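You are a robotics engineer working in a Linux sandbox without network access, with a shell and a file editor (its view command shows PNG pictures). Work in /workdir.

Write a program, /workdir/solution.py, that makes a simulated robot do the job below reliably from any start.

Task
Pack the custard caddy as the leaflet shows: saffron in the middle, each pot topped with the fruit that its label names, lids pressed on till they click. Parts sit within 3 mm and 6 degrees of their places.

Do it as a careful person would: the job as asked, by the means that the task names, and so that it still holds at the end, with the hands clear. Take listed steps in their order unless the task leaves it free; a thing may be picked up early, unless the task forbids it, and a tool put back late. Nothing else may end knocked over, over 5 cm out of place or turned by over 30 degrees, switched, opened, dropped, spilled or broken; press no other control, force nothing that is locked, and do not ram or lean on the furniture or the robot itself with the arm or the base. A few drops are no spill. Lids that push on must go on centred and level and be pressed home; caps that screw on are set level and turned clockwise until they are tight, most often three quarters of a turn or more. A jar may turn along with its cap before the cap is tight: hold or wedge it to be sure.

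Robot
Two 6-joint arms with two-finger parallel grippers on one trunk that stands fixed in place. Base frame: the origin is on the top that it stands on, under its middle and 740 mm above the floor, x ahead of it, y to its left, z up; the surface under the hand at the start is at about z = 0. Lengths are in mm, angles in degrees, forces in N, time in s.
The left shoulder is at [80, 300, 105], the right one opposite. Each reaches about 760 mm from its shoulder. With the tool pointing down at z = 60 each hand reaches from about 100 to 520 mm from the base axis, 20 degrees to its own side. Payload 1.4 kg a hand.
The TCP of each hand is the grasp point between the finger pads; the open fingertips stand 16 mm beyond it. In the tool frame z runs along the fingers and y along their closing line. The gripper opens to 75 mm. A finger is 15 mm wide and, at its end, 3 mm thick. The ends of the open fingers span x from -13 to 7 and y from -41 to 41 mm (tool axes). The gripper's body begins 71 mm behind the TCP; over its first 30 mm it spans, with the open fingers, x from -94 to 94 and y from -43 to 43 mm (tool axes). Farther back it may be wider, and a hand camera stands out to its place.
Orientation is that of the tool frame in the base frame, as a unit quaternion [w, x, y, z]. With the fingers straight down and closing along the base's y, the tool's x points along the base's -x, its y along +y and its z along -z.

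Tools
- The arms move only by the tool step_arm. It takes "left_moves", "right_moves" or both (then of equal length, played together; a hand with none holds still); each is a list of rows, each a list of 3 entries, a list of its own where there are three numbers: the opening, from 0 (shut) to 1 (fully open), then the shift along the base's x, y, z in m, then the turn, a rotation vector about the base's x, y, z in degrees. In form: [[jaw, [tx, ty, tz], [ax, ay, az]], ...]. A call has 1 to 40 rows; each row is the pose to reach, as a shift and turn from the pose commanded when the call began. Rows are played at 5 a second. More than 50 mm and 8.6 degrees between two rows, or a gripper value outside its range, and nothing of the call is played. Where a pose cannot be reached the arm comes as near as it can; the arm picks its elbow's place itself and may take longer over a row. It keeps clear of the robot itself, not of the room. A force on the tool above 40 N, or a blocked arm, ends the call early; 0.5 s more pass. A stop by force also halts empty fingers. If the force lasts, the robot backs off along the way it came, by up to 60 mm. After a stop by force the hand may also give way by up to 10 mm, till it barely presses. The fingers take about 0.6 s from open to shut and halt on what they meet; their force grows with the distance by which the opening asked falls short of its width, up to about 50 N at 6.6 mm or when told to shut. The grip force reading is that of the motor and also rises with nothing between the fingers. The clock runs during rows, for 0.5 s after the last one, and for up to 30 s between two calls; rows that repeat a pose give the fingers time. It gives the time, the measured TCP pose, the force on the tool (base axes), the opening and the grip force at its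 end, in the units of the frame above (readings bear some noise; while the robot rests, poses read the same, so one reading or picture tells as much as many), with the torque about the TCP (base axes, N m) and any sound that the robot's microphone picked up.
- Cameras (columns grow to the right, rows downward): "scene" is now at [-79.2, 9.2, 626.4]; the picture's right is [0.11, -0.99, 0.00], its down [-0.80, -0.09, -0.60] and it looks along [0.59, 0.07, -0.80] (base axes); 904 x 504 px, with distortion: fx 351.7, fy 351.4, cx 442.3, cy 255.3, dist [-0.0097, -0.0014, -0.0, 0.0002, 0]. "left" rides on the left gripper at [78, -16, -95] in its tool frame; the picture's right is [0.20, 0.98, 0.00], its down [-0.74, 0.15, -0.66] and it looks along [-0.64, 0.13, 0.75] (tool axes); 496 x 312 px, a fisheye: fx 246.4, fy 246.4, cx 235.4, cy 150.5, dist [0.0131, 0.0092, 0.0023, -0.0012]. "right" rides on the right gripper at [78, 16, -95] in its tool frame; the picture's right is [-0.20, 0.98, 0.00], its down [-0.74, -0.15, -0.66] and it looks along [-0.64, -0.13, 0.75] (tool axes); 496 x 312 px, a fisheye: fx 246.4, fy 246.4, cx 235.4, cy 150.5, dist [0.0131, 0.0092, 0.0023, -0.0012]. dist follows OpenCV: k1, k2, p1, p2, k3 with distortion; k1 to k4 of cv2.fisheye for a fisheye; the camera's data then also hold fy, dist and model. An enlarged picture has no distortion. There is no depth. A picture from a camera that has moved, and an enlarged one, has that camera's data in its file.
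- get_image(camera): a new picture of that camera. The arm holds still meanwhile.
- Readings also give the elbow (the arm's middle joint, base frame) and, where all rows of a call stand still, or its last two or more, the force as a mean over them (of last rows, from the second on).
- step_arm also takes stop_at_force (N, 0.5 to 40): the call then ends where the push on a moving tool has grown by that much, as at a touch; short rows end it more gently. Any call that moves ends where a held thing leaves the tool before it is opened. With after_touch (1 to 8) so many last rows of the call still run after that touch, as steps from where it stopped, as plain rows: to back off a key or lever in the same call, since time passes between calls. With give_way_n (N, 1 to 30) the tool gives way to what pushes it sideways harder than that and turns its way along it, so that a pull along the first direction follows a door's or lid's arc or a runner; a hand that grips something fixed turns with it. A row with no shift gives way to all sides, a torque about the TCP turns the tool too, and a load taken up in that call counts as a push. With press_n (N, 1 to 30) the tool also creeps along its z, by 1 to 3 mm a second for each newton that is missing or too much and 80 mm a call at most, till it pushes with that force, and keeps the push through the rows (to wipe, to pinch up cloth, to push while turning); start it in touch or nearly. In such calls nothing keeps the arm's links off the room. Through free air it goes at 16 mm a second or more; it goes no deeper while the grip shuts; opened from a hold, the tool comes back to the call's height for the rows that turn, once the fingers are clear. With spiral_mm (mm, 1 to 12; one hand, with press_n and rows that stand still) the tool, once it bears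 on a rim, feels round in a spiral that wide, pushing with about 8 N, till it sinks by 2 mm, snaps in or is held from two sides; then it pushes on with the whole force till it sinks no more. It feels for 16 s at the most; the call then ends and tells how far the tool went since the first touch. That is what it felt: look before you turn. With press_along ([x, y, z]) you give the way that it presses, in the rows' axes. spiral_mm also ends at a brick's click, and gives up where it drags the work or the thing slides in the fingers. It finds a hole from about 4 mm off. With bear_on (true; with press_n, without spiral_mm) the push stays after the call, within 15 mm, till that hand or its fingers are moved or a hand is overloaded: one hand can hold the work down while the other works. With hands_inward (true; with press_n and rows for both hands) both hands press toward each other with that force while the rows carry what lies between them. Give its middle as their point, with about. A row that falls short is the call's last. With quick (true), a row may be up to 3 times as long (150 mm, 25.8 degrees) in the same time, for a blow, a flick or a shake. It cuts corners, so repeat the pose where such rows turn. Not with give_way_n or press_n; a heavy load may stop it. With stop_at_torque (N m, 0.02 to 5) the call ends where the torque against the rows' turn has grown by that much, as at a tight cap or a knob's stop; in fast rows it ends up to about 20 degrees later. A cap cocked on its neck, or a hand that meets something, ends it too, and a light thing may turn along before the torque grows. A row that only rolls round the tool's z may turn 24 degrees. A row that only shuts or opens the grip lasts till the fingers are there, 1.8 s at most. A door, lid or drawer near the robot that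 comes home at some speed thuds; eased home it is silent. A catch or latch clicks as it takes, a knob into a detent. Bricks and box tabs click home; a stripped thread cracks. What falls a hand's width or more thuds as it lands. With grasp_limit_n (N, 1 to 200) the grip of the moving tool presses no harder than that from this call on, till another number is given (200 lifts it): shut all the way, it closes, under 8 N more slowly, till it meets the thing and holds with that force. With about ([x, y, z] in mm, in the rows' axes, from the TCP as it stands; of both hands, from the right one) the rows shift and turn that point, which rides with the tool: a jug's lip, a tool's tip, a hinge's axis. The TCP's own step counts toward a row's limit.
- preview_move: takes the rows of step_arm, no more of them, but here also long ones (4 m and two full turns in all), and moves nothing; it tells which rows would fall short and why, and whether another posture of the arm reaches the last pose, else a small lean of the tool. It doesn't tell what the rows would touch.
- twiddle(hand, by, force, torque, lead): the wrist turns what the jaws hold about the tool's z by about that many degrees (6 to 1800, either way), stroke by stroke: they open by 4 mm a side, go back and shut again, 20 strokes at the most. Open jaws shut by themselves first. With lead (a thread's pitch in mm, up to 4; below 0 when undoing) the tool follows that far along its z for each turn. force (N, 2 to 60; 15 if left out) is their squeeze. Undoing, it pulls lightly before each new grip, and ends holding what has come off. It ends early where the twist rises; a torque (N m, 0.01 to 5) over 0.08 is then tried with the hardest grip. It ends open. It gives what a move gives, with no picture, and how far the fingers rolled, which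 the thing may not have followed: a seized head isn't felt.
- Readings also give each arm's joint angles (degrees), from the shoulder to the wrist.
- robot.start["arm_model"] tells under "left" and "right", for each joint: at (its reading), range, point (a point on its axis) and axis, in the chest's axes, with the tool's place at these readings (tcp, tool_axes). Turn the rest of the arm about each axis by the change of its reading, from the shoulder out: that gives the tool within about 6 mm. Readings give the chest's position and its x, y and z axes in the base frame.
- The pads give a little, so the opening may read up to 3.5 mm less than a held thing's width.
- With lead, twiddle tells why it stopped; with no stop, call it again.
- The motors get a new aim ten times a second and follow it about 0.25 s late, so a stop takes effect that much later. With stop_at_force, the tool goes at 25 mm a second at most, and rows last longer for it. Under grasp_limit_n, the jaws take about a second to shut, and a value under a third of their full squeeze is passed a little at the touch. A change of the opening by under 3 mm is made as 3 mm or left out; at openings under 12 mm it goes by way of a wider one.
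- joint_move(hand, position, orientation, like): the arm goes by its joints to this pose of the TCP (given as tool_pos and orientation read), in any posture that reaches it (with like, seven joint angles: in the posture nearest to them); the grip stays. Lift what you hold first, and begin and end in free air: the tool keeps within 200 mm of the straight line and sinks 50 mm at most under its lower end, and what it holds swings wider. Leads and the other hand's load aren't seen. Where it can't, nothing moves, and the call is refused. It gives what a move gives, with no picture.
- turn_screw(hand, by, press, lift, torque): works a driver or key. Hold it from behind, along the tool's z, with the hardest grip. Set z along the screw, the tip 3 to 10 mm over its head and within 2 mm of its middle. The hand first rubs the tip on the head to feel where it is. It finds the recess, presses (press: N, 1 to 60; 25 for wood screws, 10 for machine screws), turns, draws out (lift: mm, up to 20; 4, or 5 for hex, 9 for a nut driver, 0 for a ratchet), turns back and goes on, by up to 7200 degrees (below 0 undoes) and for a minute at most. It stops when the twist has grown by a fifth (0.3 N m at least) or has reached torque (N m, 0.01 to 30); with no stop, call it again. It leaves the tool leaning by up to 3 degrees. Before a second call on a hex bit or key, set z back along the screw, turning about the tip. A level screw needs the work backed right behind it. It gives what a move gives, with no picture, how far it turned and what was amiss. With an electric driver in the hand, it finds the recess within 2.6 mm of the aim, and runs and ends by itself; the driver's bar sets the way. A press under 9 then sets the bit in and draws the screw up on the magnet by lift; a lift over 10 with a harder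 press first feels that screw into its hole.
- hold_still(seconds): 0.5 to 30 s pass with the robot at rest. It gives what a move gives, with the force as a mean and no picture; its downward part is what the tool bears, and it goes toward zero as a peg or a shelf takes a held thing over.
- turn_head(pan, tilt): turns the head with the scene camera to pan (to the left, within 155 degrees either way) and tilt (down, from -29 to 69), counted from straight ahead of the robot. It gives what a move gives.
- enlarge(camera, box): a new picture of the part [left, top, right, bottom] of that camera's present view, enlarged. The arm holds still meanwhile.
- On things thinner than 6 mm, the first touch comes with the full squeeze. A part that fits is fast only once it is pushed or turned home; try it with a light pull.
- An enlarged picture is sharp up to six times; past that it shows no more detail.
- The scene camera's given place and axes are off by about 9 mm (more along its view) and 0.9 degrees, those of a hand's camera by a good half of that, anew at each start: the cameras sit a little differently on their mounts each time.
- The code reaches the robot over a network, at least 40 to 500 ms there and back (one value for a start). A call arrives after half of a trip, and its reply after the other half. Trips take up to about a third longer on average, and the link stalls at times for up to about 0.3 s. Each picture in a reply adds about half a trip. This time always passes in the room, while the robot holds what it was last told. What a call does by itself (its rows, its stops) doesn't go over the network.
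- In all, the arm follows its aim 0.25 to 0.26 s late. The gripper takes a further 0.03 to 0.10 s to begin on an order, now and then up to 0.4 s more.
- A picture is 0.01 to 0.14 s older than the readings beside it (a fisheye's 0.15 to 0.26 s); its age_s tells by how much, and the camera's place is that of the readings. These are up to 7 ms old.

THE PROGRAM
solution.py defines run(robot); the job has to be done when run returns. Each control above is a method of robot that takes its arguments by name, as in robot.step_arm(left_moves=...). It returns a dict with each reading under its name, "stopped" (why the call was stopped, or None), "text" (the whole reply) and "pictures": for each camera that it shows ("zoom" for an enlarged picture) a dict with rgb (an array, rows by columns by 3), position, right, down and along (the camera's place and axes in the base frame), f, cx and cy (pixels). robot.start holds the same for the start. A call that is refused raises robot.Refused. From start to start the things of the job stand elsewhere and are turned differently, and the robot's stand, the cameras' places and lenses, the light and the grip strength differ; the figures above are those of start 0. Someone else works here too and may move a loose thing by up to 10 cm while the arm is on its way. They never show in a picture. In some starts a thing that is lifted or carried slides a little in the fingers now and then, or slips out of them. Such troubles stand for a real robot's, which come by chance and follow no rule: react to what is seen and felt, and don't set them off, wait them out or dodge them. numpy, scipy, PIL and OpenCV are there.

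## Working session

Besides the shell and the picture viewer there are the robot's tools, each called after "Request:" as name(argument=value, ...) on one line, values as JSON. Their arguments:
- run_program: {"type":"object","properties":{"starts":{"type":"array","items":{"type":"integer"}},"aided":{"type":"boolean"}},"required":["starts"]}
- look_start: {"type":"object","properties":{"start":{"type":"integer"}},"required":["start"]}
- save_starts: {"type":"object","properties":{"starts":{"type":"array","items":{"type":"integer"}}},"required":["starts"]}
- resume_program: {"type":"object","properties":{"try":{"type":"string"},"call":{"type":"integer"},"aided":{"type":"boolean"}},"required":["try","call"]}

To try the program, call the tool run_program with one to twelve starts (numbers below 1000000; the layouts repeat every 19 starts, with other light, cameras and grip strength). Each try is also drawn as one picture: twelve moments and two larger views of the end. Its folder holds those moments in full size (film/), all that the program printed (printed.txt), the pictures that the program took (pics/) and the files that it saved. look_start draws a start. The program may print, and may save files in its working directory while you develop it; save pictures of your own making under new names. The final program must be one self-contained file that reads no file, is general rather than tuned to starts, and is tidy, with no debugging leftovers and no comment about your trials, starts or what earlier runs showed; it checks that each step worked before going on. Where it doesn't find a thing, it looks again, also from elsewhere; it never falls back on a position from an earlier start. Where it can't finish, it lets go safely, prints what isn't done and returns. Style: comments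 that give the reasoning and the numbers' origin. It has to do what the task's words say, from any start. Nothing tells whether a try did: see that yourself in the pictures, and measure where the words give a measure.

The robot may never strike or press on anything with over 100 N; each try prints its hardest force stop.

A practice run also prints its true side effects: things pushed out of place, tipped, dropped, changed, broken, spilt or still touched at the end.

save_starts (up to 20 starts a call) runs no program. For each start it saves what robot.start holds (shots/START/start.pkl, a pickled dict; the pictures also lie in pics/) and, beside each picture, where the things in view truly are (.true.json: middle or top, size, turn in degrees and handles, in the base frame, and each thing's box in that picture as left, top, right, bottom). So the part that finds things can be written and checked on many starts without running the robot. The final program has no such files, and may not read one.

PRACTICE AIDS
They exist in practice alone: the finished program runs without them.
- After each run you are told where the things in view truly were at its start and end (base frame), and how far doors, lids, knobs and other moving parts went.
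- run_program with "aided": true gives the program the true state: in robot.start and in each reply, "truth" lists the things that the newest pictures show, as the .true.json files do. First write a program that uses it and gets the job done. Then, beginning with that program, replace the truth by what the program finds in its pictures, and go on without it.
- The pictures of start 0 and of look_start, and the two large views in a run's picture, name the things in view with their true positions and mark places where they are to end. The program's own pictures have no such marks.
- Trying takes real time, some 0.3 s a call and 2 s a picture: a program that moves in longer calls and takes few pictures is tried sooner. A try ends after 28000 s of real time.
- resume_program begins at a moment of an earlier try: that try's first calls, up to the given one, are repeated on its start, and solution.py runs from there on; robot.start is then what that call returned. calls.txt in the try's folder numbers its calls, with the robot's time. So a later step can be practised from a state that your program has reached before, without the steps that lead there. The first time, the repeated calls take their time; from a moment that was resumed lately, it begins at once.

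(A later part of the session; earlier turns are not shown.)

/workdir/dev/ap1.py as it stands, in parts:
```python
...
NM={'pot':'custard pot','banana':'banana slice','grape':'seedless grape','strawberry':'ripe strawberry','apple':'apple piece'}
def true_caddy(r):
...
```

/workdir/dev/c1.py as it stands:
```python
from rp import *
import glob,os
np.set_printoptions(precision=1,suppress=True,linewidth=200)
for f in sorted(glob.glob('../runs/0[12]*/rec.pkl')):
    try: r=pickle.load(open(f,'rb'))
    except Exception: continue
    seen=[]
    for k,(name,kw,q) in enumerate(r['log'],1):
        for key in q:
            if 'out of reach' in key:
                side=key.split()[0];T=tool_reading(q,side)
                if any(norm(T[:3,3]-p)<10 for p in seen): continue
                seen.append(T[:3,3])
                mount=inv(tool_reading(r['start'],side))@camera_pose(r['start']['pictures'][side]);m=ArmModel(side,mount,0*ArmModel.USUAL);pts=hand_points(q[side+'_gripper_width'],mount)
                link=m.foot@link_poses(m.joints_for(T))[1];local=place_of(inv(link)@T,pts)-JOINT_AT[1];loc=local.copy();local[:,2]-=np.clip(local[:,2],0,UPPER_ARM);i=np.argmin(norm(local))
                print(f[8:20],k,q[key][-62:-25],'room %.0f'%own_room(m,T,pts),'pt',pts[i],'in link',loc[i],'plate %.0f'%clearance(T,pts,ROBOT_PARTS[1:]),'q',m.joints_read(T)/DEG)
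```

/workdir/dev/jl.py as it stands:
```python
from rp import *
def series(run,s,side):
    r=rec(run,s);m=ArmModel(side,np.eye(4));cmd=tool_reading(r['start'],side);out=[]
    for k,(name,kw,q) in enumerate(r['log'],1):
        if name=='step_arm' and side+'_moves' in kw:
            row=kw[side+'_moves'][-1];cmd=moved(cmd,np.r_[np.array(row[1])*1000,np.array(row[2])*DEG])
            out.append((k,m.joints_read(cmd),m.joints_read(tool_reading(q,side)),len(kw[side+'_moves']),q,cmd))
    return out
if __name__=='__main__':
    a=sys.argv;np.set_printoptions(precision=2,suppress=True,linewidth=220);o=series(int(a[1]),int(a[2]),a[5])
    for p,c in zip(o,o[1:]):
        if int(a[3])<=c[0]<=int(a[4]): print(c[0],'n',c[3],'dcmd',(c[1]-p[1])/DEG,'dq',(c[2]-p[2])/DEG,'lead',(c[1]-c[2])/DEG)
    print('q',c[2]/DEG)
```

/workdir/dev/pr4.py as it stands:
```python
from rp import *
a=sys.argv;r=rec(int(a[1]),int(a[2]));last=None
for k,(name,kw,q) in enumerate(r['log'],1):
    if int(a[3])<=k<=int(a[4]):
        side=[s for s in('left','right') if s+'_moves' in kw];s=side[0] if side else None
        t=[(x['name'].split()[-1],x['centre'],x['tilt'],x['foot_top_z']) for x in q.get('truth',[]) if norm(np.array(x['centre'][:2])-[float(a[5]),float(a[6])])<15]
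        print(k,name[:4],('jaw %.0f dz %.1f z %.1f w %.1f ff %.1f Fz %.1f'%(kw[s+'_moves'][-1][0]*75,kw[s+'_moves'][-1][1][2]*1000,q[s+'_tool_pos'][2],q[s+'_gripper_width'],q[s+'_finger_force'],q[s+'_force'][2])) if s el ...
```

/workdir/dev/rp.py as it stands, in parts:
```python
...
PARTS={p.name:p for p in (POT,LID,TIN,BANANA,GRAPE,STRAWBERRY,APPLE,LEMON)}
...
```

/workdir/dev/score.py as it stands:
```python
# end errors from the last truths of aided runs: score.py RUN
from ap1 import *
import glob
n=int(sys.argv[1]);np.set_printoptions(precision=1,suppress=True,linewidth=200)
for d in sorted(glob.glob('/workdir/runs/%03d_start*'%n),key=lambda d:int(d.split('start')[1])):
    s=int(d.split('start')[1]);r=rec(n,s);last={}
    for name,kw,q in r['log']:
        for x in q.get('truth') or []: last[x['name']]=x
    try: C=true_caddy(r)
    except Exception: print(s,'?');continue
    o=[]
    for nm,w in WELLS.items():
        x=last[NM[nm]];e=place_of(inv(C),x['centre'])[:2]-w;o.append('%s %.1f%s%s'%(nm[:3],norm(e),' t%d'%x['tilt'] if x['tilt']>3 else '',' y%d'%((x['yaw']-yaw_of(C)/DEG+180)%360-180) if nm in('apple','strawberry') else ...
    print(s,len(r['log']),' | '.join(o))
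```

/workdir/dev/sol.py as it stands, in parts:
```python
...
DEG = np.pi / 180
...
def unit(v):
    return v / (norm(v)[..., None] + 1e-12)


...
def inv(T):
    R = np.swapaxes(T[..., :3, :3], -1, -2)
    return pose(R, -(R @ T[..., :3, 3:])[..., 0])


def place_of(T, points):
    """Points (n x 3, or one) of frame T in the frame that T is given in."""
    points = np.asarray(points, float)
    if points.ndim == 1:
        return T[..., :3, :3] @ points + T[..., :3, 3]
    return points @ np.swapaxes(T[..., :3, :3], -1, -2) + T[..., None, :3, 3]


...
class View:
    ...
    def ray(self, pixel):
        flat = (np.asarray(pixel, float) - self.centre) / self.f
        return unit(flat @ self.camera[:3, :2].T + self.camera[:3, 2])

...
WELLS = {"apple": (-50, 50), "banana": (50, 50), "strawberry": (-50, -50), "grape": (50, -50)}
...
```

Request:
run_program(starts=[12,13,14,15,16,17,18,1,4,8,24,28], aided=true)

```text
start 12: the program ran to its end; ended at 738 s after 478 calls; force stops 0; side effects: none; picture: runs/030_start12/film.png
truly, at the start (base frame, mm): custard caddy middle [337.0, 98.0, 15.0], turned -103.0 degrees; saffron tin middle [473.0, 261.0, 30.0], turned -128.0 degrees; custard pot middle [307.0, 522.0, 33.0], turned -45.0 degrees; custard pot middle [318.0, 371.0, 37.0], turned 90.0 degrees; custard pot middle [226.0, 388.0, 32.0], turned -6.0 degrees; custard pot middle [420.0, 390.0, 37.0], turned -13.0 degrees; ripe strawberry middle [210.0, -131.0, 14.0], turned 102.0 degrees; seedless grape middle [367.0, -87.0, 21.0], turned 163.0 degrees; apple piece middle [416.0, -273.0, 21.0], turned 21.0 degrees; banana slice middle [214.0, 320.0, 8.0], turned 124.0 degrees; dome lid middle [340.0, -189.0, 32.0], turned -61.0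 degrees; dome lid middle [342.0, -320.0, 29.0], turned 130.0 degrees; dome lid middle [422.0, -170.0, 32.0], turned 93.0 degrees; dome lid middle [509.0, -248.0, 29.0], turned 157.0 degrees; lemon wedge middle [368.0, 283.0, 20.0], turned 175.0 degrees; pot board middle [368.0, 375.0, 5.0], turned -90.0 degrees
truly, at the end (base frame, mm): custard caddy middle [337.0, 98.0, 15.0], turned -103.0 degrees; saffron tin middle [340.0, 98.0, 31.0], turned 179.0 degrees; custard pot middle [302.0, 158.0, 38.0], turned -144.0 degrees; custard pot middle [376.0, 38.0, 38.0], turned 77.0 degrees; custard pot middle [399.0, 135.0, 38.0], turned -37.0 degrees; custard pot middle [280.0, 60.0, 38.0], turned -46.0 degrees; ripe strawberry middle [303.0, 160.0, 69.0], turned -108.0 degrees; seedless grape middle [281.0, 60.0, 66.0], turned -117.0 degrees; apple piece middle [399.0, 136.0, 66.0], turned -103.0 degrees; banana slice middle [378.0, 37.0, 63.0], turned 21.0 degrees; dome lid middle [376.0, 38.0, 79.0], turned -75.0 degrees; dome lid middle [302.0, 158.0, 80.0], turned -107.0 degrees; dome lid middle [280.0, 60.0, 80.0], turned 111.0 degrees; dome lid middle [399.0, 135.0, 79.0], turned -150.0 degrees; pot board middle [368.0, 375.0, 5.0], turned -90.0 degrees; lemon wedge middle [368.0, 282.0, 20.0], turned 175.0 degrees
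Starting afresh: the pot isn't where it was.
calls 478 real 942 cpu 91

start 13: the program ran to its end; ended at 911 s after 507 calls; force stops 0; side effects: none; picture: runs/030_start13/film.png
truly, at the start (base frame, mm): custard caddy middle [334.0, 35.0, 15.0], turned -96.0 degrees; saffron tin middle [219.0, 225.0, 18.0], turned -82.0 degrees; custard pot middle [323.0, 462.0, 27.0], turned 44.0 degrees; custard pot middle [318.0, 298.0, 37.0], turned 95.0 degrees; custard pot middle [223.0, 332.0, 32.0], turned -24.0 degrees; custard pot middle [400.0, 302.0, 37.0], turned 118.0 degrees; ripe strawberry middle [205.0, -207.0, 14.0], turned -137.0 degrees; seedless grape middle [479.0, -129.0, 11.0], turned 33.0 degrees; apple piece middle [192.0, -135.0, 11.0], turned 126.0 degrees; banana slice middle [449.0, 371.0, 18.0], turned 93.0 degrees; dome lid middle [318.0, -271.0, 32.0], turned 90.0 degrees; dome lid middle [325.0, -437.0, 22.0], turned 93.0 degrees; dome lid middle [418.0, -271.0, 32.0], turned 90.0 degrees; dome lid middle [479.0, -420.0, 27.0], turned 173.0 degrees; pot board middle [368.0, 305.0, 5.0], turned -85.0 degrees; lid board middle [368.0, -275.0, 5.0], turned -90.0 degrees
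truly, at the end (base frame, mm): custard caddy middle [334.0, 35.0, 15.0], turned -96.0 degrees; saffron tin middle [336.0, 35.0, 31.0], turned -18.0 degrees; custard pot middle [281.0, -10.0, 38.0], turned 23.0 degrees; custard pot middle [392.0, 79.0, 38.0], turned 108.0 degrees; custard pot middle [292.0, 90.0, 38.0], turned -139.0 degrees; custard pot middle [380.0, -21.0, 38.0], turned 102.0 degrees; ripe strawberry middle [295.0, 91.0, 69.0], turned -96.0 degrees; seedless grape middle [281.0, -11.0, 66.0], turned 2.0 degrees; apple piece middle [392.0, 78.0, 66.0], turned -96.0 degrees; banana slice middle [381.0, -21.0, 63.0], turned 33.0 degrees; dome lid middle [292.0, 90.0, 80.0], turned 95.0 degrees; dome lid middle [281.0, -10.0, 80.0], turned 71.0 degrees; dome lid middle [380.0, -21.0, 79.0], turned 69.0 degrees; dome lid middle [392.0, 79.0, 79.0], turned -72.0 degrees; pot board middle [368.0, 305.0, 5.0], turned -85.0 degrees; lid board middle [368.0, -275.0, 5.0], turned -90.0 degrees
Starting afresh: the tin isn't where it was.
calls 507 real 1051 cpu 85

start 14: the program ran to its end; ended at 806 s after 509 calls; force stops 0; side effects: none; picture: runs/030_start14/film.png
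truly, at the start (base frame, mm): custard caddy middle [346.0, 10.0, 15.0], turned -72.0 degrees; saffron tin middle [370.0, 455.0, 20.0], turned 173.0 degrees; custard pot middle [274.0, 222.0, 37.0], turned 91.0 degrees; custard pot middle [318.0, 303.0, 37.0], turned 90.0 degrees; custard pot middle [526.0, 277.0, 27.0], turned -12.0 degrees; custard pot middle [418.0, 303.0, 37.0], turned 90.0 degrees; ripe strawberry middle [202.0, -156.0, 14.0], turned -143.0 degrees; seedless grape middle [401.0, -371.0, 21.0], turned -175.0 degrees; apple piece middle [512.0, -365.0, 11.0], turned -176.0 degrees; banana slice middle [460.0, 158.0, 14.0], turned 176.0 degrees; dome lid middle [325.0, -278.0, 32.0], turned -76.0 degrees; dome lid middle [521.0, -270.0, 22.0], turned -143.0 degrees; dome lid middle [412.0, -279.0, 32.0], turned 84.0 degrees; dome lid middle [372.0, -452.0, 22.0], turned 40.0 degrees; pot board middle [368.0, 307.0, 5.0], turned -90.0 degrees; lid board middle [363.0, -271.0, 5.0], turned -91.0 degrees
truly, at the end (base frame, mm): custard caddy middle [346.0, 10.0, 15.0], turned -72.0 degrees; saffron tin middle [349.0, 11.0, 31.0], turned 101.0 degrees; custard pot middle [412.0, -22.0, 38.0], turned 109.0 degrees; custard pot middle [316.0, -53.0, 38.0], turned 63.0 degrees; custard pot middle [286.0, 42.0, 38.0], turned -93.0 degrees; custard pot middle [381.0, 73.0, 38.0], turned 103.0 degrees; ripe strawberry middle [287.0, 43.0, 69.0], turned -70.0 degrees; seedless grape middle [317.0, -52.0, 66.0], turned -131.0 degrees; apple piece middle [382.0, 73.0, 66.0], turned -73.0 degrees; banana slice middle [413.0, -22.0, 63.0], turned 71.0 degrees; dome lid middle [286.0, 43.0, 80.0], turned -58.0 degrees; dome lid middle [316.0, -52.0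, 80.0], turned -130.0 degrees; dome lid middle [412.0, -22.0, 79.0], turned 77.0 degrees; dome lid middle [381.0, 73.0, 79.0], turned 134.0 degrees; pot board middle [368.0, 307.0, 5.0], turned -90.0 degrees; lid board middle [363.0, -271.0, 5.0], turned -91.0 degrees
Starting afresh: the pot slipped out of the fingers.
calls 509 real 1000 cpu 91

start 15: the program ran to its end; ended at 807 s after 491 calls; force stops 0; side effects: none; picture: runs/030_start15/film.png
truly, at the start (base frame, mm): custard caddy middle [335.0, -2.0, 15.0], turned -98.0 degrees; saffron tin middle [224.0, 179.0, 20.0], turned 83.0 degrees; custard pot middle [276.0, 440.0, 27.0], turned -172.0 degrees; custard pot middle [318.0, 271.0, 37.0], turned 90.0 degrees; custard pot middle [506.0, 282.0, 32.0], turned -33.0 degrees; custard pot middle [399.0, 268.0, 37.0], turned 116.0 degrees; ripe strawberry middle [210.0, -202.0, 14.0], turned 138.0 degrees; seedless grape middle [451.0, -350.0, 21.0], turned -53.0 degrees; apple piece middle [502.0, -389.0, 15.0], turned -103.0 degrees; banana slice middle [261.0, 272.0, 18.0], turned 102.0 degrees; dome lid middle [328.0, -249.0, 32.0], turned -87.0 degrees; dome lid middle [383.0, -414.0, 30.0], turned -5.0 degrees; dome lid middle [418.0, -271.0, 32.0], turned 90.0 degrees; dome lid middle [525.0, -293.0, 22.0], turned 17.0 degrees; pot board middle [368.0, 275.0, 5.0], turned -90.0 degrees; lid board middle [368.0, -275.0, 5.0], turned -90.0 degrees
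truly, at the end (base frame, mm): custard caddy middle [335.0, -2.0, 15.0], turned -98.0 degrees; saffron tin middle [337.0, -2.0, 31.0], turned 139.0 degrees; custard pot middle [379.0, -59.0, 38.0], turned 74.0 degrees; custard pot middle [281.0, -46.0, 38.0], turned -44.0 degrees; custard pot middle [294.0, 55.0, 38.0], turned -70.0 degrees; custard pot middle [393.0, 40.0, 38.0], turned 132.0 degrees; ripe strawberry middle [296.0, 53.0, 69.0], turned -99.0 degrees; seedless grape middle [280.0, -46.0, 66.0], turned 23.0 degrees; apple piece middle [395.0, 41.0, 66.0], turned -97.0 degrees; banana slice middle [380.0, -60.0, 63.0], turned 98.0 degrees; dome lid middle [294.0, 55.0, 79.0], turned -70.0 degrees; dome lid middle [393.0, 40.0, 79.0], turned 117.0 degrees; dome lid middle [379.0, -59.0, 80.0], turned 67.0 degrees; dome lid middle [281.0, -46.0, 79.0], turned 44.0 degrees; pot board middle [368.0, 275.0, 5.0], turned -90.0 degrees; lid board middle [368.0, -275.0, 5.0], turned -90.0 degrees
calls 491 real 972 cpu 87

start 16: the program ran to its end; ended at 791 s after 497 calls; force stops 0; side effects: none; picture: runs/030_start16/film.png
truly, at the start (base frame, mm): custard caddy middle [314.0, -109.0, 15.0], turned 177.0 degrees; saffron tin middle [454.0, 66.0, 30.0], turned -88.0 degrees; custard pot middle [414.0, 321.0, 27.0], turned 153.0 degrees; custard pot middle [320.0, 148.0, 37.0], turned 92.0 degrees; custard pot middle [512.0, 186.0, 32.0], turned 150.0 degrees; custard pot middle [417.0, 199.0, 37.0], turned 166.0 degrees; ripe strawberry middle [288.0, -285.0, 24.0], turned 90.0 degrees; seedless grape middle [218.0, -378.0, 11.0], turned -25.0 degrees; apple piece middle [235.0, -320.0, 16.0], turned -92.0 degrees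; banana slice middle [235.0, 258.0, 14.0], turned 75.0 degrees; dome lid middle [318.0, -371.0, 32.0], turned 90.0 degrees; dome lid middle [354.0, -551.0, 22.0], turned -101.0 degrees; dome lid middle [418.0, -371.0, 32.0], turned 90.0 degrees; dome lid middle [354.0, -444.0, 32.0], turned -179.0 degrees; lid board middle [368.0, -375.0, 5.0], turned -90.0 degrees; pot board middle [370.0, 154.0, 5.0], turned -88.0 degrees
truly, at the end (base frame, mm): custard caddy middle [314.0, -109.0, 15.0], turned 177.0 degrees; saffron tin middle [313.0, -112.0, 31.0], turned -147.0 degrees; custard pot middle [367.0, -65.0, 38.0], turned 148.0 degrees; custard pot middle [361.0, -165.0, 38.0], turned 58.0 degrees; custard pot middle [267.0, -59.0, 38.0], turned 113.0 degrees; custard pot middle [261.0, -158.0, 38.0], turned 89.0 degrees; ripe strawberry middle [368.0, -63.0, 69.0], turned -177.0 degrees; seedless grape middle [269.0, -59.0, 66.0], turned 51.0 degrees; apple piece middle [362.0, -164.0, 66.0], turned 176.0 degrees; banana slice middle [262.0, -159.0, 63.0], turned 140.0 degrees; dome lid middle [361.0, -165.0, 79.0], turned -65.0 degrees; dome lid middle [261.0, -158.0, 79.0], turned 20.0 degrees; dome lid middle [367.0, -65.0, 79.0], turned 146.0 degrees; dome lid middle [267.0, -59.0, 79.0], turned 66.0 degrees; lid board middle [368.0, -375.0, 5.0], turned -90.0 degrees; pot board middle [370.0, 154.0, 5.0], turned -88.0 degrees
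Starting afresh: the pot isn't where it was.
calls 497 real 1007 cpu 107

start 17: the program ran to its end; ended at 800 s after 525 calls; force stops 0; side effects: none; picture: runs/030_start17/film.png
truly, at the start (base frame, mm): custard caddy middle [317.0, 0.0, 15.0], turned -90.0 degrees; saffron tin middle [214.0, 129.0, 25.0], turned 175.0 degrees; custard pot middle [483.0, 284.0, 27.0], turned -61.0 degrees; custard pot middle [268.0, 271.0, 37.0], turned 90.0 degrees; custard pot middle [355.0, 416.0, 34.0], turned 64.0 degrees; custard pot middle [361.0, 320.0, 37.0], turned 13.0 degrees; ripe strawberry middle [164.0, -107.0, 14.0], turned 43.0 degrees; seedless grape middle [221.0, -129.0, 11.0], turned -79.0 degrees; apple piece middle [171.0, -162.0, 11.0], turned 165.0 degrees; banana slice middle [265.0, 400.0, 18.0], turned -91.0 degrees; dome lid middle [268.0, -271.0, 32.0], turned 90.0 degrees; dome lid middle [285.0, -399.0, 32.0], turned -61.0 degrees; dome lid middle [368.0, -271.0, 32.0], turned 90.0 degrees; dome lid middle [371.0, -160.0, 32.0], turned -90.0 degrees; pot board middle [318.0, 275.0, 5.0], turned -90.0 degrees; lid board middle [318.0, -275.0, 5.0], turned -90.0 degrees
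truly, at the end (base frame, mm): custard caddy middle [318.0, 0.0, 15.0], turned -90.0 degrees; saffron tin middle [320.0, -1.0, 31.0], turned 30.0 degrees; custard pot middle [369.0, 51.0, 38.0], turned -157.0 degrees; custard pot middle [269.0, -50.0, 38.0], turned 178.0 degrees; custard pot middle [270.0, 51.0, 38.0], turned -70.0 degrees; custard pot middle [370.0, -50.0, 38.0], turned -53.0 degrees; ripe strawberry middle [271.0, 50.0, 69.0], turned -86.0 degrees; seedless grape middle [271.0, -49.0, 66.0], turned 1.0 degrees; apple piece middle [370.0, 50.0, 66.0], turned -90.0 degrees; banana slice middle [371.0, -50.0, 63.0], turned -72.0 degrees; dome lid middle [270.0, -50.0, 80.0], turned 97.0 degrees; dome lid middle [370.0, -50.0, 80.0], turned -84.0 degrees; dome lid middle [270.0, 50.0, 80.0], turned 110.0 degrees; dome lid middle [369.0, 51.0, 79.0], turned -150.0 degrees; pot board middle [318.0, 275.0, 5.0], turned -90.0 degrees; lid board middle [318.0, -275.0, 5.0], turned -90.0 degrees
calls 525 real 1048 cpu 112

start 18: the program ran to its end; ended at 816 s after 478 calls; force stops 0; side effects: none; picture: runs/030_start18/film.png
truly, at the start (base frame, mm): custard caddy middle [349.0, 67.0, 15.0], turned 180.0 degrees; saffron tin middle [398.0, 233.0, 30.0], turned -90.0 degrees; custard pot middle [384.0, 471.0, 33.0], turned 86.0 degrees; custard pot middle [258.0, 311.0, 37.0], turned 45.0 degrees; custard pot middle [268.0, 501.0, 27.0], turned 80.0 degrees; custard pot middle [368.0, 321.0, 37.0], turned 90.0 degrees; ripe strawberry middle [147.0, -161.0, 14.0], turned -19.0 degrees; seedless grape middle [207.0, -81.0, 21.0], turned 168.0 degrees; apple piece middle [201.0, -140.0, 21.0], turned 101.0 degrees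; dome lid middle [264.0, -221.0, 32.0], turned -8.0 degrees; dome lid middle [234.0, -308.0, 32.0], turned -55.0 degrees; dome lid middle [366.0, -201.0, 32.0], turned 89.0 degrees; dome lid middle [350.0, -102.0, 32.0], turned -131.0 degrees; pot board middle [318.0, 325.0, 5.0], turned -90.0 degrees; lemon wedge middle [318.0, 233.0, 20.0], turned 175.0 degrees; lid board middle [315.0, -204.0, 5.0], turned -91.0 degrees
truly, at the end (base frame, mm): custard caddy middle [349.0, 67.0, 15.0], turned 180.0 degrees; saffron tin middle [350.0, 65.0, 31.0], turned -145.0 degrees; custard pot middle [299.0, 114.0, 38.0], turned -25.0 degrees; custard pot middle [299.0, 15.0, 38.0], turned 180.0 degrees; custard pot middle [399.0, 114.0, 38.0], turned -155.0 degrees; custard pot middle [399.0, 14.0, 38.0], turned 79.0 degrees; ripe strawberry middle [400.0, 116.0, 69.0], turned -178.0 degrees; seedless grape middle [300.0, 115.0, 66.0], turned 176.0 degrees; apple piece middle [399.0, 14.0, 66.0], turned -180.0 degrees; banana slice middle [299.0, 13.0, 63.0], turned 56.0 degrees; dome lid middle [399.0, 14.0, 80.0], turned -24.0 degrees; dome lid middle [299.0, 15.0, 79.0], turned -46.0 degrees; dome lid middle [299.0, 114.0, 79.0], turned 162.0 degrees; dome lid middle [399.0, 114.0, 79.0], turned -111.0 degrees; pot board middle [318.0, 325.0, 5.0], turned -90.0 degrees; lemon wedge middle [318.0, 232.0, 20.0], turned 175.0 degrees
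calls 478 real 969 cpu 72

start 1: the program ran to its end; ended at 899 s after 475 calls; force stops 0; side effects: none; picture: runs/030_start1/film.png
truly, at the start (base frame, mm): custard caddy middle [317.0, -100.0, 15.0], turned -90.0 degrees; saffron tin middle [234.0, 286.0, 30.0], turned -171.0 degrees; custard pot middle [177.0, 111.0, 32.0], turned 10.0 degrees; custard pot middle [289.0, 169.0, 37.0], turned 169.0 degrees; custard pot middle [160.0, 211.0, 27.0], turned 101.0 degrees; custard pot middle [368.0, 171.0, 37.0], turned 90.0 degrees; ripe strawberry middle [147.0, -181.0, 14.0], turned 153.0 degrees; seedless grape middle [161.0, -249.0, 11.0], turned 36.0 degrees; apple piece middle [238.0, -302.0, 21.0], turned -143.0 degrees; banana slice middle [235.0, 34.0, 13.0], turned 9.0 degrees; dome lid middle [262.0, -424.0, 32.0], turned 98.0 degrees; dome lid middle [297.0, -576.0, 27.0], turned 19.0 degrees; dome lid middle [373.0, -417.0, 32.0], turned 87.0 degrees; dome lid middle [390.0, -500.0, 32.0], turned -113.0 degrees; pot board middle [318.0, 175.0, 5.0], turned -90.0 degrees; lid board middle [323.0, -419.0, 5.0], turned -93.0 degrees
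truly, at the end (base frame, mm): custard caddy middle [318.0, -100.0, 15.0], turned -90.0 degrees; saffron tin middle [319.0, -100.0, 31.0], turned 123.0 degrees; custard pot middle [370.0, -151.0, 38.0], turned 143.0 degrees; custard pot middle [369.0, -50.0, 38.0], turned 178.0 degrees; custard pot middle [269.0, -50.0, 38.0], turned -71.0 degrees; custard pot middle [270.0, -150.0, 38.0], turned 9.0 degrees; ripe strawberry middle [270.0, -48.0, 69.0], turned -90.0 degrees; seedless grape middle [271.0, -151.0, 66.0], turned -168.0 degrees; apple piece middle [369.0, -50.0, 66.0], turned -90.0 degrees; banana slice middle [369.0, -149.0, 63.0], turned 62.0 degrees; dome lid middle [370.0, -151.0, 79.0], turned 87.0 degrees; dome lid middle [370.0, -50.0, 80.0], turned 143.0 degrees; dome lid middle [269.0, -50.0, 79.0], turned 141.0 degrees; dome lid middle [270.0, -150.0, 79.0], turned -124.0 degrees; lid board middle [323.0, -419.0, 5.0], turned -93.0 degrees; pot board middle [318.0, 175.0, 5.0], turned -90.0 degrees
Starting afresh: the tin isn't where it was.
Starting afresh: something is in the fingers' way at the strawberry.
calls 475 real 1144 cpu 178

start 4: the program ran to its end; ended at 535 s after 296 calls; force stops 0; side effects: fc banana is still touched; picture: runs/030_start4/film.png
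truly, at the start (base frame, mm): custard caddy middle [362.0, -56.0, 15.0], turned -93.0 degrees; saffron tin middle [372.0, 399.0, 20.0], turned 7.0 degrees; custard pot middle [252.0, 318.0, 37.0], turned 38.0 degrees; custard pot middle [318.0, 221.0, 37.0], turned 90.0 degrees; custard pot middle [447.0, 324.0, 37.0], turned 102.0 degrees; custard pot middle [409.0, 197.0, 37.0], turned -148.0 degrees; ripe strawberry middle [188.0, -218.0, 14.0], turned 104.0 degrees; seedless grape middle [479.0, -416.0, 21.0], turned 100.0 degrees; apple piece middle [445.0, -478.0, 11.0], turned -21.0 degrees; banana slice middle [468.0, 76.0, 14.0], turned 175.0 degrees; dome lid middle [314.0, -361.0, 32.0], turned 70.0 degrees; dome lid middle [327.0, -477.0, 22.0], turned 154.0 degrees; dome lid middle [423.0, -311.0, 32.0], turned 90.0 degrees; dome lid middle [377.0, -216.0, 32.0], turned 169.0 degrees; lid board middle [373.0, -315.0, 5.0], turned -90.0 degrees; pot board middle [368.0, 225.0, 5.0], turned -90.0 degrees
truly, at the end (base frame, mm): custard caddy middle [362.0, -56.0, 15.0], turned -93.0 degrees; saffron tin middle [364.0, -56.0, 31.0], turned -80.0 degrees; custard pot middle [316.0, -4.0, 38.0], turned 141.0 degrees; custard pot middle [311.0, -103.0, 38.0], turned 78.0 degrees; custard pot middle [416.0, -9.0, 38.0], turned 105.0 degrees; custard pot middle [411.0, -109.0, 38.0], turned -150.0 degrees; ripe strawberry middle [188.0, -218.0, 14.0], turned 104.0 degrees; seedless grape middle [479.0, -416.0, 21.0], turned 100.0 degrees; apple piece middle [418.0, -9.0, 66.0], turned -94.0 degrees; banana slice middle [192.0, -126.0, 25.0], turned -59.0 degrees; dome lid middle [314.0, -361.0, 32.0], turned 70.0 degrees; dome lid middle [327.0,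 -477.0, 22.0], turned 154.0 degrees; dome lid middle [423.0, -311.0, 32.0], turned 90.0 degrees; dome lid middle [377.0, -216.0, 32.0], turned 169.0 degrees; lid board middle [373.0, -315.0, 5.0], turned -90.0 degrees; lemon wedge middle [365.0, 124.0, 20.0], turned 174.0 degrees
Starting afresh: something is in the fingers' way at the banana.
Starting afresh: the right arm was stopped: something is in its way.
Starting afresh: the right arm was stopped: something is in its way.
Starting afresh: the right arm was stopped: something is in its way.
Starting afresh: the right arm was stopped: something is in its way.
Starting afresh: the right arm was stopped: something is in its way.
Starting afresh: the right arm was stopped: something is in its way.
Starting afresh: the right arm was stopped: something is in its way.
Starting afresh: the right arm was stopped: something is in its way.
calls 296 real 673 cpu 71

start 8: the program ran to its end; ended at 706 s after 495 calls; force stops 0; side effects: none; picture: runs/030_start8/film.png
truly, at the start (base frame, mm): custard caddy middle [363.0, -29.0, 15.0], turned 1.0 degrees; saffron tin middle [509.0, 297.0, 20.0], turned -161.0 degrees; custard pot middle [447.0, 157.0, 37.0], turned 18.0 degrees; custard pot middle [318.0, 254.0, 37.0], turned 87.0 degrees; custard pot middle [286.0, 382.0, 37.0], turned -11.0 degrees; custard pot middle [418.0, 249.0, 37.0], turned 87.0 degrees; ripe strawberry middle [288.0, -235.0, 24.0], turned 90.0 degrees; seedless grape middle [500.0, -413.0, 11.0], turned 84.0 degrees; apple piece middle [413.0, -386.0, 21.0], turned -88.0 degrees; banana slice middle [234.0, 219.0, 13.0], turned -95.0 degrees; dome lid middle [318.0, -321.0, 32.0], turned 90.0 degrees; dome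 lid middle [287.0, -420.0, 32.0], turned 175.0 degrees; dome lid middle [395.0, -315.0, 32.0], turned 7.0 degrees; dome lid middle [202.0, -189.0, 22.0], turned -160.0 degrees; pot board middle [368.0, 256.0, 5.0], turned -93.0 degrees; lid board middle [368.0, -325.0, 5.0], turned -90.0 degrees
truly, at the end (base frame, mm): custard caddy middle [363.0, -29.0, 15.0], turned 1.0 degrees; saffron tin middle [364.0, -27.0, 31.0], turned 150.0 degrees; custard pot middle [313.0, 23.0, 38.0], turned 29.0 degrees; custard pot middle [413.0, -76.0, 38.0], turned 88.0 degrees; custard pot middle [412.0, 24.0, 38.0], turned -65.0 degrees; custard pot middle [313.0, -77.0, 38.0], turned 78.0 degrees; ripe strawberry middle [312.0, -78.0, 69.0], turned 136.0 degrees; seedless grape middle [414.0, -75.0, 66.0], turned 124.0 degrees; apple piece middle [313.0, 21.0, 66.0], turned 1.0 degrees; banana slice middle [413.0, 25.0, 63.0], turned -15.0 degrees; dome lid middle [313.0, 23.0, 79.0], turned 115.0 degrees; dome lid middle [313.0, -77.0, 79.0], turned 171.0 degrees; dome lid middle [413.0, -76.0, 79.0], turned -7.0 degrees; dome lid middle [413.0, 24.0, 80.0], turned 141.0 degrees; lid board middle [368.0, -325.0, 5.0], turned -90.0 degrees; pot board middle [368.0, 256.0, 5.0], turned -93.0 degrees
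Starting afresh: the left arm was stopped: something is in its way.
calls 495 real 933 cpu 78

start 24: the program ran to its end; ended at 966 s after 552 calls; force stops 0; side effects: none; picture: runs/030_start24/film.png
truly, at the start (base frame, mm): custard caddy middle [325.0, -50.0, 15.0], turned 1.0 degrees; saffron tin middle [216.0, 181.0, 20.0], turned -86.0 degrees; custard pot middle [362.0, 351.0, 37.0], turned -8.0 degrees; custard pot middle [318.0, 221.0, 37.0], turned 90.0 degrees; custard pot middle [511.0, 275.0, 32.0], turned 11.0 degrees; custard pot middle [418.0, 221.0, 37.0], turned 90.0 degrees; ripe strawberry middle [283.0, -241.0, 24.0], turned 88.0 degrees; seedless grape middle [463.0, -196.0, 11.0], turned 17.0 degrees; apple piece middle [200.0, -253.0, 11.0], turned 83.0 degrees; banana slice middle [253.0, 296.0, 18.0], turned -17.0 degrees; dome lid middle [322.0, -338.0, 32.0], turned -166.0 degrees; dome lid middle [240.0, -471.0, 27.0], turned -130.0 degrees; dome lid middle [410.0, -331.0, 32.0], turned 88.0 degrees; dome lid middle [453.0, -436.0, 32.0], turned 27.0 degrees; lid board middle [360.0, -334.0, 5.0], turned -92.0 degrees; pot board middle [368.0, 225.0, 5.0], turned -90.0 degrees
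truly, at the end (base frame, mm): custard caddy middle [325.0, -50.0, 15.0], turned 1.0 degrees; saffron tin middle [325.0, -48.0, 31.0], turned -146.0 degrees; custard pot middle [375.0, -97.0, 38.0], turned -93.0 degrees; custard pot middle [274.0, 2.0, 38.0], turned -113.0 degrees; custard pot middle [374.0, 2.0, 38.0], turned -49.0 degrees; custard pot middle [275.0, -98.0, 38.0], turned 75.0 degrees; ripe strawberry middle [275.0, -98.0, 69.0], turned -3.0 degrees; seedless grape middle [375.0, -98.0, 66.0], turned -24.0 degrees; apple piece middle [273.0, 2.0, 66.0], turned 1.0 degrees; banana slice middle [376.0, 2.0, 63.0], turned -33.0 degrees; dome lid middle [375.0, -97.0, 79.0], turned -165.0 degrees; dome lid middle [374.0, 3.0, 80.0], turned 29.0 degrees; dome lid middle [274.0, 2.0, 79.0], turned 101.0 degrees; dome lid middle [275.0, -98.0, 80.0], turned 27.0 degrees; lid board middle [360.0, -334.0, 5.0], turned -92.0 degrees; pot board middle [368.0, 225.0, 5.0], turned -90.0 degrees
Starting afresh: the pot slipped out of the fingers.
Starting afresh: the left arm was stopped: something is in its way.
calls 552 real 1249 cpu 178

start 28: the program ran to its end; ended at 853 s after 543 calls; force stops 0; side effects: none; picture: runs/030_start28/film.png
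truly, at the start (base frame, mm): custard caddy middle [339.0, 13.0, 15.0], turned -90.0 degrees; saffron tin middle [512.0, 404.0, 24.0], turned 45.0 degrees; custard pot middle [299.0, 411.0, 37.0], turned -40.0 degrees; custard pot middle [316.0, 276.0, 37.0], turned 83.0 degrees; custard pot middle [220.0, 318.0, 27.0], turned -143.0 degrees; custard pot middle [415.0, 264.0, 37.0], turned 83.0 degrees; ripe strawberry middle [288.0, -185.0, 24.0], turned 90.0 degrees; seedless grape middle [520.0, -265.0, 11.0], turned -58.0 degrees; apple piece middle [238.0, -250.0, 17.0], turned 59.0 degrees; banana slice middle [288.0, -133.0, 13.0], turned 29.0 degrees; dome lid middle [318.0, -271.0, 32.0], turned 90.0 degrees; dome lid middle [369.0, -451.0, 22.0], turned -117.0 degrees; dome lid middle [424.0, -232.0, 32.0], turned -3.0 degrees; dome lid middle [468.0, -384.0, 32.0], turned -151.0 degrees; pot board middle [366.0, 274.0, 5.0], turned -97.0 degrees; lid board middle [368.0, -275.0, 5.0], turned -90.0 degrees
truly, at the end (base frame, mm): custard caddy middle [339.0, 13.0, 15.0], turned -90.0 degrees; saffron tin middle [341.0, 12.0, 31.0], turned -33.0 degrees; custard pot middle [291.0, -38.0, 38.0], turned -110.0 degrees; custard pot middle [392.0, -37.0, 38.0], turned 83.0 degrees; custard pot middle [291.0, 62.0, 38.0], turned -138.0 degrees; custard pot middle [391.0, 63.0, 38.0], turned 94.0 degrees; ripe strawberry middle [291.0, 62.0, 69.0], turned -88.0 degrees; seedless grape middle [293.0, -38.0, 66.0], turned 43.0 degrees; apple piece middle [392.0, 63.0, 66.0], turned -90.0 degrees; banana slice middle [394.0, -36.0, 63.0], turned -15.0 degrees; dome lid middle [291.0, 62.0, 80.0], turned 100.0 degrees; dome lid middle [291.0, -38.0, 80.0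], turned -112.0 degrees; dome lid middle [392.0, -37.0, 80.0], turned -27.0 degrees; dome lid middle [391.0, 63.0, 79.0], turned -61.0 degrees; lid board middle [368.0, -275.0, 5.0], turned -90.0 degrees; pot board middle [366.0, 274.0, 5.0], turned -97.0 degrees
Starting afresh: the pot slipped out of the fingers.
calls 543 real 1107 cpu 118
```

```bash
cd /workdir; cd dev && python3 score.py 30; cd ..; for s in 4 8 24; do echo == $s; grep -B5 -m3 'TROUBLE.*stopped' runs/030_start$s/trace.txt | cut -c1-140; done; cd dev; sed -i "s#runs/0\[12\]\*#runs/03*#" c1.py; python3 c1.py | cut -c1-230
```

```text
1 475 app 0.6 y0 | ban 1.3 | str 2.3 y0 | gra 1.5
4 296 app 1.7 y0 | ban 219.7 t19 | str 249.9 y-162 | gra 354.7
8 495 app 2.2 y0 | ban 1.3 | str 1.7 y135 | gra 1.4
12 478 app 0.9 y0 | ban 1.4 | str 2.5 y-4 | gra 1.7
13 507 app 0.8 y0 | ban 0.7 | str 3.1 y0 | gra 1.5
14 509 app 0.9 y0 | ban 1.4 | str 1.2 y2 | gra 0.8
15 491 app 1.9 y0 | ban 1.3 | str 2.1 y-1 | gra 1.0
16 497 app 1.5 y0 | ban 1.2 | str 2.3 y6 | gra 1.9
17 525 app 0.5 y0 | ban 1.2 | str 1.4 y3 | gra 1.5
18 478 app 0.2 y0 | ban 1.5 | str 1.9 y2 | gra 0.9
24 552 app 1.2 y0 | ban 2.0 | str 0.1 y-3 | gra 0.8
28 543 app 1.1 y0 | ban 2.6 | str 0.2 y1 | gra 1.4
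== 4
269 inspect banana sc 0.40 sh 0.93 d [ 1.  -0.7  0.3] [-1.2  0.  -2. ] tilt 90
269 before grip [-1.  -0.5 -2.5] [1.1 0.1 1.9] F [1.9, 1.7, 0.0] w 35.6   
270 gripped w 23.9 f 5.0
272 in hand banana sc 0.87 sh 0.63 d [-0.3  0.3  0.5] [-1.2  0.   0.5] tilt 89 (0.87 0.90)
272 way -47.9
275 TROUBLE the right arm was stopped: something is in its way
276 way 2.8
278 TROUBLE the right arm was stopped: something is in its way
279 way 3.4
281 TROUBLE the right arm was stopped: something is in its way
== 8
154 in hand pot sc 0.59 sh 0.76 d [ 0.   0.2 -0.2] [ 0.1 -0.2  0. ] tilt 0 (0.59 0.59)
156 in hand pot sc 0.61 sh 0.76 d [-0.2  0.2 -0.3] [0.1 0.3 0. ] tilt 1 (0.61 0.61)
157 caddy caddy sc 0.81 sh 0.36 d [ 0.3 -0.6  0.2] [ 0.  -0.1 -0.1] tilt 0
159 in hand pot sc 0.63 sh 0.76 d [-0.2  0.2 -0.2] [ 0. -0.  0.] tilt 1 (0.63 0.63)
160 caddy caddy sc 0.81 sh 0.31 d [0.3 0.3 0.3] [-0. -0.  0.] tilt 0
164 TROUBLE the left arm was stopped: something is in its way
== 24
173 in hand pot sc 0.55 sh 0.73 d [0.1 0.  0.1] [ 0.2 -0.4 -0.1] tilt 14 (0.55 0.55)
175 in hand pot sc 0.46 sh 0.74 d [ 0.3 -0.1  0.3] [ 2.   5.  -0.2] tilt 4 (0.46 0.56)
176 caddy caddy sc 0.76 sh 0.30 d [-1.6  0.9 -0.5] [ 0.3  0.1 -0.3] tilt 0
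178 in hand pot sc 0.54 sh 0.72 d [ 0.6 -0.1  1.5] [ 1.4  4.5 -0.2] tilt 2 (0.54 0.53)
179 caddy caddy sc 0.82 sh 0.34 d [2.8 0.9 0.3] [-0.1 -0.4  0.2] tilt 0
185 TROUBLE the left arm was stopped: something is in its way
030_start4/r 275  would meet the robot's body; short b room 73 pt [ -41.    45.  -125.5] in link [120.6 -22.7  -3.2] plate 16 q [ 98.6  -3.1  56.1  45.6 -41.8 -78.5]
```

```bash
cd /workdir && for s in 14 24 28; do echo == $s; grep -B6 -A2 -m1 ' slip ' runs/030_start$s/trace.txt | cut -c1-190; done; cd dev; python3 jl.py 30 8 158 164 left | cut -c1-170; python3 pr4.py 30 8 160 164 0 0;  python3 pr4.py 30 24 179 185 0 0
```

```text
== 14
158 plan pot strawberry cost 4.3 left final (True, True, 0) lean 15 at [549. 278.  27.]
160 inspect pot sc 0.54 sh 1.00 d [ 1.  -0.4  0.5] [-0.2 -0.7  0. ] tilt 0
162 inspect pot sc 0.61 sh 1.00 d [-0.4 -1.5  0.6] [ 0.8 -0.1  0. ] tilt 1
165 inspect pot sc 0.59 sh 0.99 d [ 0.4  0.3 -0.8] [-0.2 -0.  -0. ] tilt 0
165 before grip [-1.3  0.1 -0. ] [ 0.2 -0.4  0.3] F [0.5, -0.3, -0.5] w 75.0   
166 gripped w 55.4 f 18.3
167 slip pot at [549. 275.  66.]: stopped in row 8 (left hand): the held thing left the tool; the commanded pose is now the measured one
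167 TROUBLE the pot slipped out of the fingers
178 survey cad[372,8,14] pot[545,277,27] gra[430,-372,21] ban[484,158,15] str[228,-158,15] app[541,-365,11] lem[391,212,20] lid[401,-453,21] lid[440,-279,31] lid[549,-270,21] lid[353,-280,31
== 24
85 inspect pot sc 0.62 sh 1.00 d [ 0.7  0.  -0.1] [ 0.1 -0.4  0. ] tilt 0
87 inspect pot sc 0.62 sh 1.00 d [-0.7 -0.7  0.6] [-0.1 -0.  -0. ] tilt 0
91 inspect pot sc 0.63 sh 1.00 d [ 0.2 -0.  -0.5] [0.8 0.4 0. ] tilt 1
91 before grip [ 0.9 -0.4  0.9] [-0.9 -0.4  0.2] F [0.1, -0.3, 0.9] w 74.9   
92 gripped w 55.4 f 16.8
94 in hand pot sc 0.65 sh 0.79 d [ 0.   0.3 -0.2] [-0.2 -0.   0. ] tilt 1 (0.65 0.65)
95 slip pot at [403.  78.  98.]: stopped in row 9 (left hand): the held thing left the tool; the commanded pose is now the measured one
95 TROUBLE the pot slipped out of the fingers
106 survey cad[337,-55,14] pot[522,270,33] pot[375,347,36] pot[431,217,37] str[294,-245,25] ban[265,292,18] app[211,-257,11] gra[475,-201,11] lem[379,128,20] lid[464,-440,31] lid[251,-475,27
== 28
106 plan pot grape cost 3.4 left final (True, True, 0) lean 15 at [422. 260.  37.]
108 inspect pot sc 0.66 sh 1.00 d [ 1.5 -1.7  0.7] [ 0.1 -0.7  0. ] tilt 0
110 inspect pot sc 0.68 sh 1.00 d [-0.6 -0.9  0.1] [0.1 0.1 0. ] tilt 0
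113 inspect pot sc 0.65 sh 0.96 d [0.1 0.6 0.1] [0.2 0.2 0. ] tilt 0
113 before grip [-0.7 -0.6 -1.8] [-0.2  0.  -0.1] F [0.7, -0.6, 0.2] w 74.9   
114 gripped w 55.4 f 19.2
115 slip pot at [424. 256.  78.]: stopped in row 7 (left hand): the held thing left the tool; the commanded pose is now the measured one
115 TROUBLE the pot slipped out of the fingers
126 survey cad[345,8,14] pot[421,260,37] pot[307,407,37] pot[226,315,27] str[293,-189,25] app[243,-254,17] ban[291,-136,16] gra[526,-271,11] lem[361,177,20] lid[472,-389,31] lid[373,-455,21]
158 n 4 dcmd [-0.03 -1.26  4.02 -3.74  0.45 -0.21] dq [-0.   -0.41  3.66 -3.17  0.25 -0.34] lead [-0.04 -1.33  0.26 -0.85  0.31 -0.1 ]
161 n 3 dcmd [ 0.21 -0.34 -0.57 -0.24 -0.49  0.31] dq [ 0.1  -1.2   0.8  -1.38  0.14  0.04] lead [ 0.07 -0.47 -1.11  0.28 -0.32  0.17]
162 n 3 dcmd [-0.03  0.83 -0.97  1.19 -0.49  0.08] dq [-0.06  0.64 -1.76  1.72 -0.34  0.01] lead [ 0.11 -0.28 -0.32 -0.25 -0.47  0.24]
163 n 3 dcmd [ 0.05  0.16  0.85 -0.57 -0.15  0.08] dq [-0.04  0.03  1.11 -0.81 -0.12  0.06] lead [ 0.2  -0.14 -0.59 -0.02 -0.5   0.26]
164 n 3 dcmd [-0.15 -1.2   0.42 -0.78  0.66 -0.21] dq [-0.01 -0.23  0.26 -0.68  0.25 -0.09] lead [ 0.06 -1.11 -0.43 -0.12 -0.09  0.14]
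q [ 19.77 -25.25 -10.71  80.71   0.11  -0.27]
160 enla    []
161 step jaw 0 dz 5.2 z 73.6 w 55.4 ff 19.2 Fz -3.5   
162 step jaw 0 dz -1.9 z 76.6 w 55.4 ff 19.2 Fz -2.1   
163 step jaw 0 dz -5.0 z 71.5 w 55.4 ff 19.9 Fz -3.5   
164 step jaw 0 dz 7.1 z 72.1 w 55.4 ff 20.1 Fz -1.5   
179 enla    []
180 step jaw 0 dz 7.2 z 59.0 w 55.2 ff 18.4 Fz 1.5   
181 step jaw 0 dz 3.6 z 58.9 w 55.2 ff 18.3 Fz 1.4   
182 step jaw 0 dz 3.5 z 59.1 w 55.2 ff 17.9 Fz 0.3   
183 step jaw 0 dz 3.3 z 59.2 w 55.2 ff 17.7 Fz -0.2   
184 step jaw 0 dz 3.2 z 59.4 w 55.2 ff 18.0 Fz -0.1   
185 step jaw 0 dz -17.1 z 58.9 w 55.2 ff 18.0 Fz 2.4   
```

```bash
cd /workdir/dev && cat > ap3.py <<'E'
# last seen vs true at the time vs true at the end: ap3.py RUN
from ap1 import *
import glob
n=int(sys.argv[1]);np.set_printoptions(precision=1,suppress=True,linewidth=200,sign=' ')
R={}
for d in sorted(glob.glob('/workdir/runs/%03d_start*'%n),key=lambda d:int(d.split('start')[1])):
    s=int(d.split('start')[1]);r=rec(n,s);last={}
    for name,kw,q in r['log']:
        for x in q.get('truth') or []: last[x['name']]=x
    C=true_caddy(r);seen={}
    for t,k,nm,e in r['L']:
        if t=='caddy': caddy=e['pose']
        if t=='placed' and nm in WELLS:
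            th=[x for x in r['log'][k-1][2].get('truth',[]) if x['name']==NM[nm]]
            loc=place_of(inv(caddy)@e['pose'],PARTS[nm].solid.middle);ray=unit(place_of(inv(caddy),e['camera'][:3,3])-loc)
            seen.setdefault(nm,[]).append((loc[:2]-WELLS[nm],place_of(inv(C),th[0]['centre'])[:2]-WELLS[nm] if th else np.full(2,np.nan),np.arcsin(ray[2])/DEG,np.arctan2(ray[1],ray[0])/DEG))
    for nm,v in seen.items():
        R.setdefault(nm,[]).append((s,len(v),*v[-1],place_of(inv(C),last[NM[nm]]['centre'])[:2]-WELLS[nm]))
for nm,L in R.items():
    D=np.array([x[2]-x[3] for x in L]);print(nm,'seen-true mean',np.nanmean(D,0),'sd',np.nanstd(D,0),'true mean',np.nanmean([x[3] for x in L],0),'moved later',np.nanmean([x[6]-x[3] for x in L],0),np.nanstd([x[6]-x[3] for x in L],0),'looks',[x[1] for x in L])
    if nm in sys.argv[2:]:
        for x in L: print('  ',x[0],'seen',x[2],'true',x[3],'end',x[6],'el %.0f az %.0f'%x[4:6])
E
python3 ap3.py 30 strawberry banana
```

```text
apple seen-true mean [ 0.  -0.2] sd [ 0.5  0.6] true mean [-0.1  0.3] moved later [-0.1 -0.1] [ 0.3  0.3] looks [2, 2, 2, 2, 2, 2, 2, 2, 4, 4, 2, 2]
banana seen-true mean [-0.1 -0.1] sd [ 0.5  0.6] true mean [-0.1  0.5] moved later [ 0.2  0.4] [ 0.4  0.5] looks [2, 2, 2, 3, 3, 2, 2, 2, 2, 2, 2]
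   1 seen [-0.3 -0.5] true [-1.1 -0.7] end [-1.1 -0.7] el 70 az 15
   8 seen [-0.1  1. ] true [ 0.3  0.2] end [ 0.3  1.2] el 71 az 161
   12 seen [ 0.6  0.5] true [ 0.7  0.4] end [ 0.4  1.4] el 70 az -123
   13 seen [ 0.1 -0.5] true [ 0.2  0.7] end [ 0.2  0.7] el 70 az -132
   14 seen [-0.5  0.5] true [ 0.1  0.4] end [ 0.4  1.3] el 70 az -60
   15 seen [ 0.4  0.2] true [ 1.1  0.6] end [ 1.1  0.6] el 70 az -136
   16 seen [-1.   0.6] true [-1.2  0.4] end [-1.2  0.4] el 84 az 56
   17 seen [-0.5  0.7] true [ 0.3  1.1] end [ 0.3  1.1] el 71 az -143
   18 seen [-0.7  0.7] true [-1.   1.5] end [-0.   1.5] el 83 az 74
   24 seen [ 0.9 -0.1] true [ 0.8 -0.8] end [ 1.8 -0.8] el 70 az 133
   28 seen [-1.3  1.2] true [-1.1  1.4] end [-1.1  2.4] el 71 az -47
strawberry seen-true mean [ 0.7 -0.1] sd [ 0.4  0.5] true mean [-0.7  0.3] moved later [-0.1 -0. ] [ 0.3  0.4] looks [2, 2, 2, 2, 2, 5, 2, 3, 2, 2, 2]
   1 seen [-1.  -0.3] true [-2.3  0.4] end [-2.3  0.4] el 70 az 39
   8 seen [-0.6 -0.4] true [-1.3 -1.1] end [-1.3 -1.1] el 84 az -85
   12 seen [-1.4  0.4] true [-1.5  0.8] end [-2.4  0.5] el 83 az 27
   13 seen [-0.7  1.6] true [-1.4  2.7] end [-1.4  2.7] el 70 az -22
   14 seen [ 0.2  0.4] true [-0.2  0.2] end [ 0.1  1.2] el 71 az -43
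   15 seen [ 0.6  1.9] true [ 0.7  1.9] end [ 0.7  1.9] el 84 az 8
   16 seen [-0.1 -1.2] true [-1. -1.] end [-1. -2.] el 71 az 115
   17 seen [ 1.   1.3] true [ 0.1  1.4] end [ 0.1  1.4] el 82 az 175
   18 seen [ 0.2 -1.5] true [-0.8 -1.8] end [-0.8 -1.8] el 62 az -45
   24 seen [ 0.3  0.8] true [-0.   0.1] end [-0.   0.1] el 83 az 91
   28 seen [ 1.1 -0.6] true [ 0.1  0.1] end [ 0.1  0.1] el 63 az -42
grape seen-true mean [-0.  -0.3] sd [ 0.4  0.3] true mean [ 0.1  0.3] moved later [-0.1  0.3] [ 0.3  0.4] looks [2, 2, 2, 3, 2, 2, 2, 2, 2, 3, 6]
```

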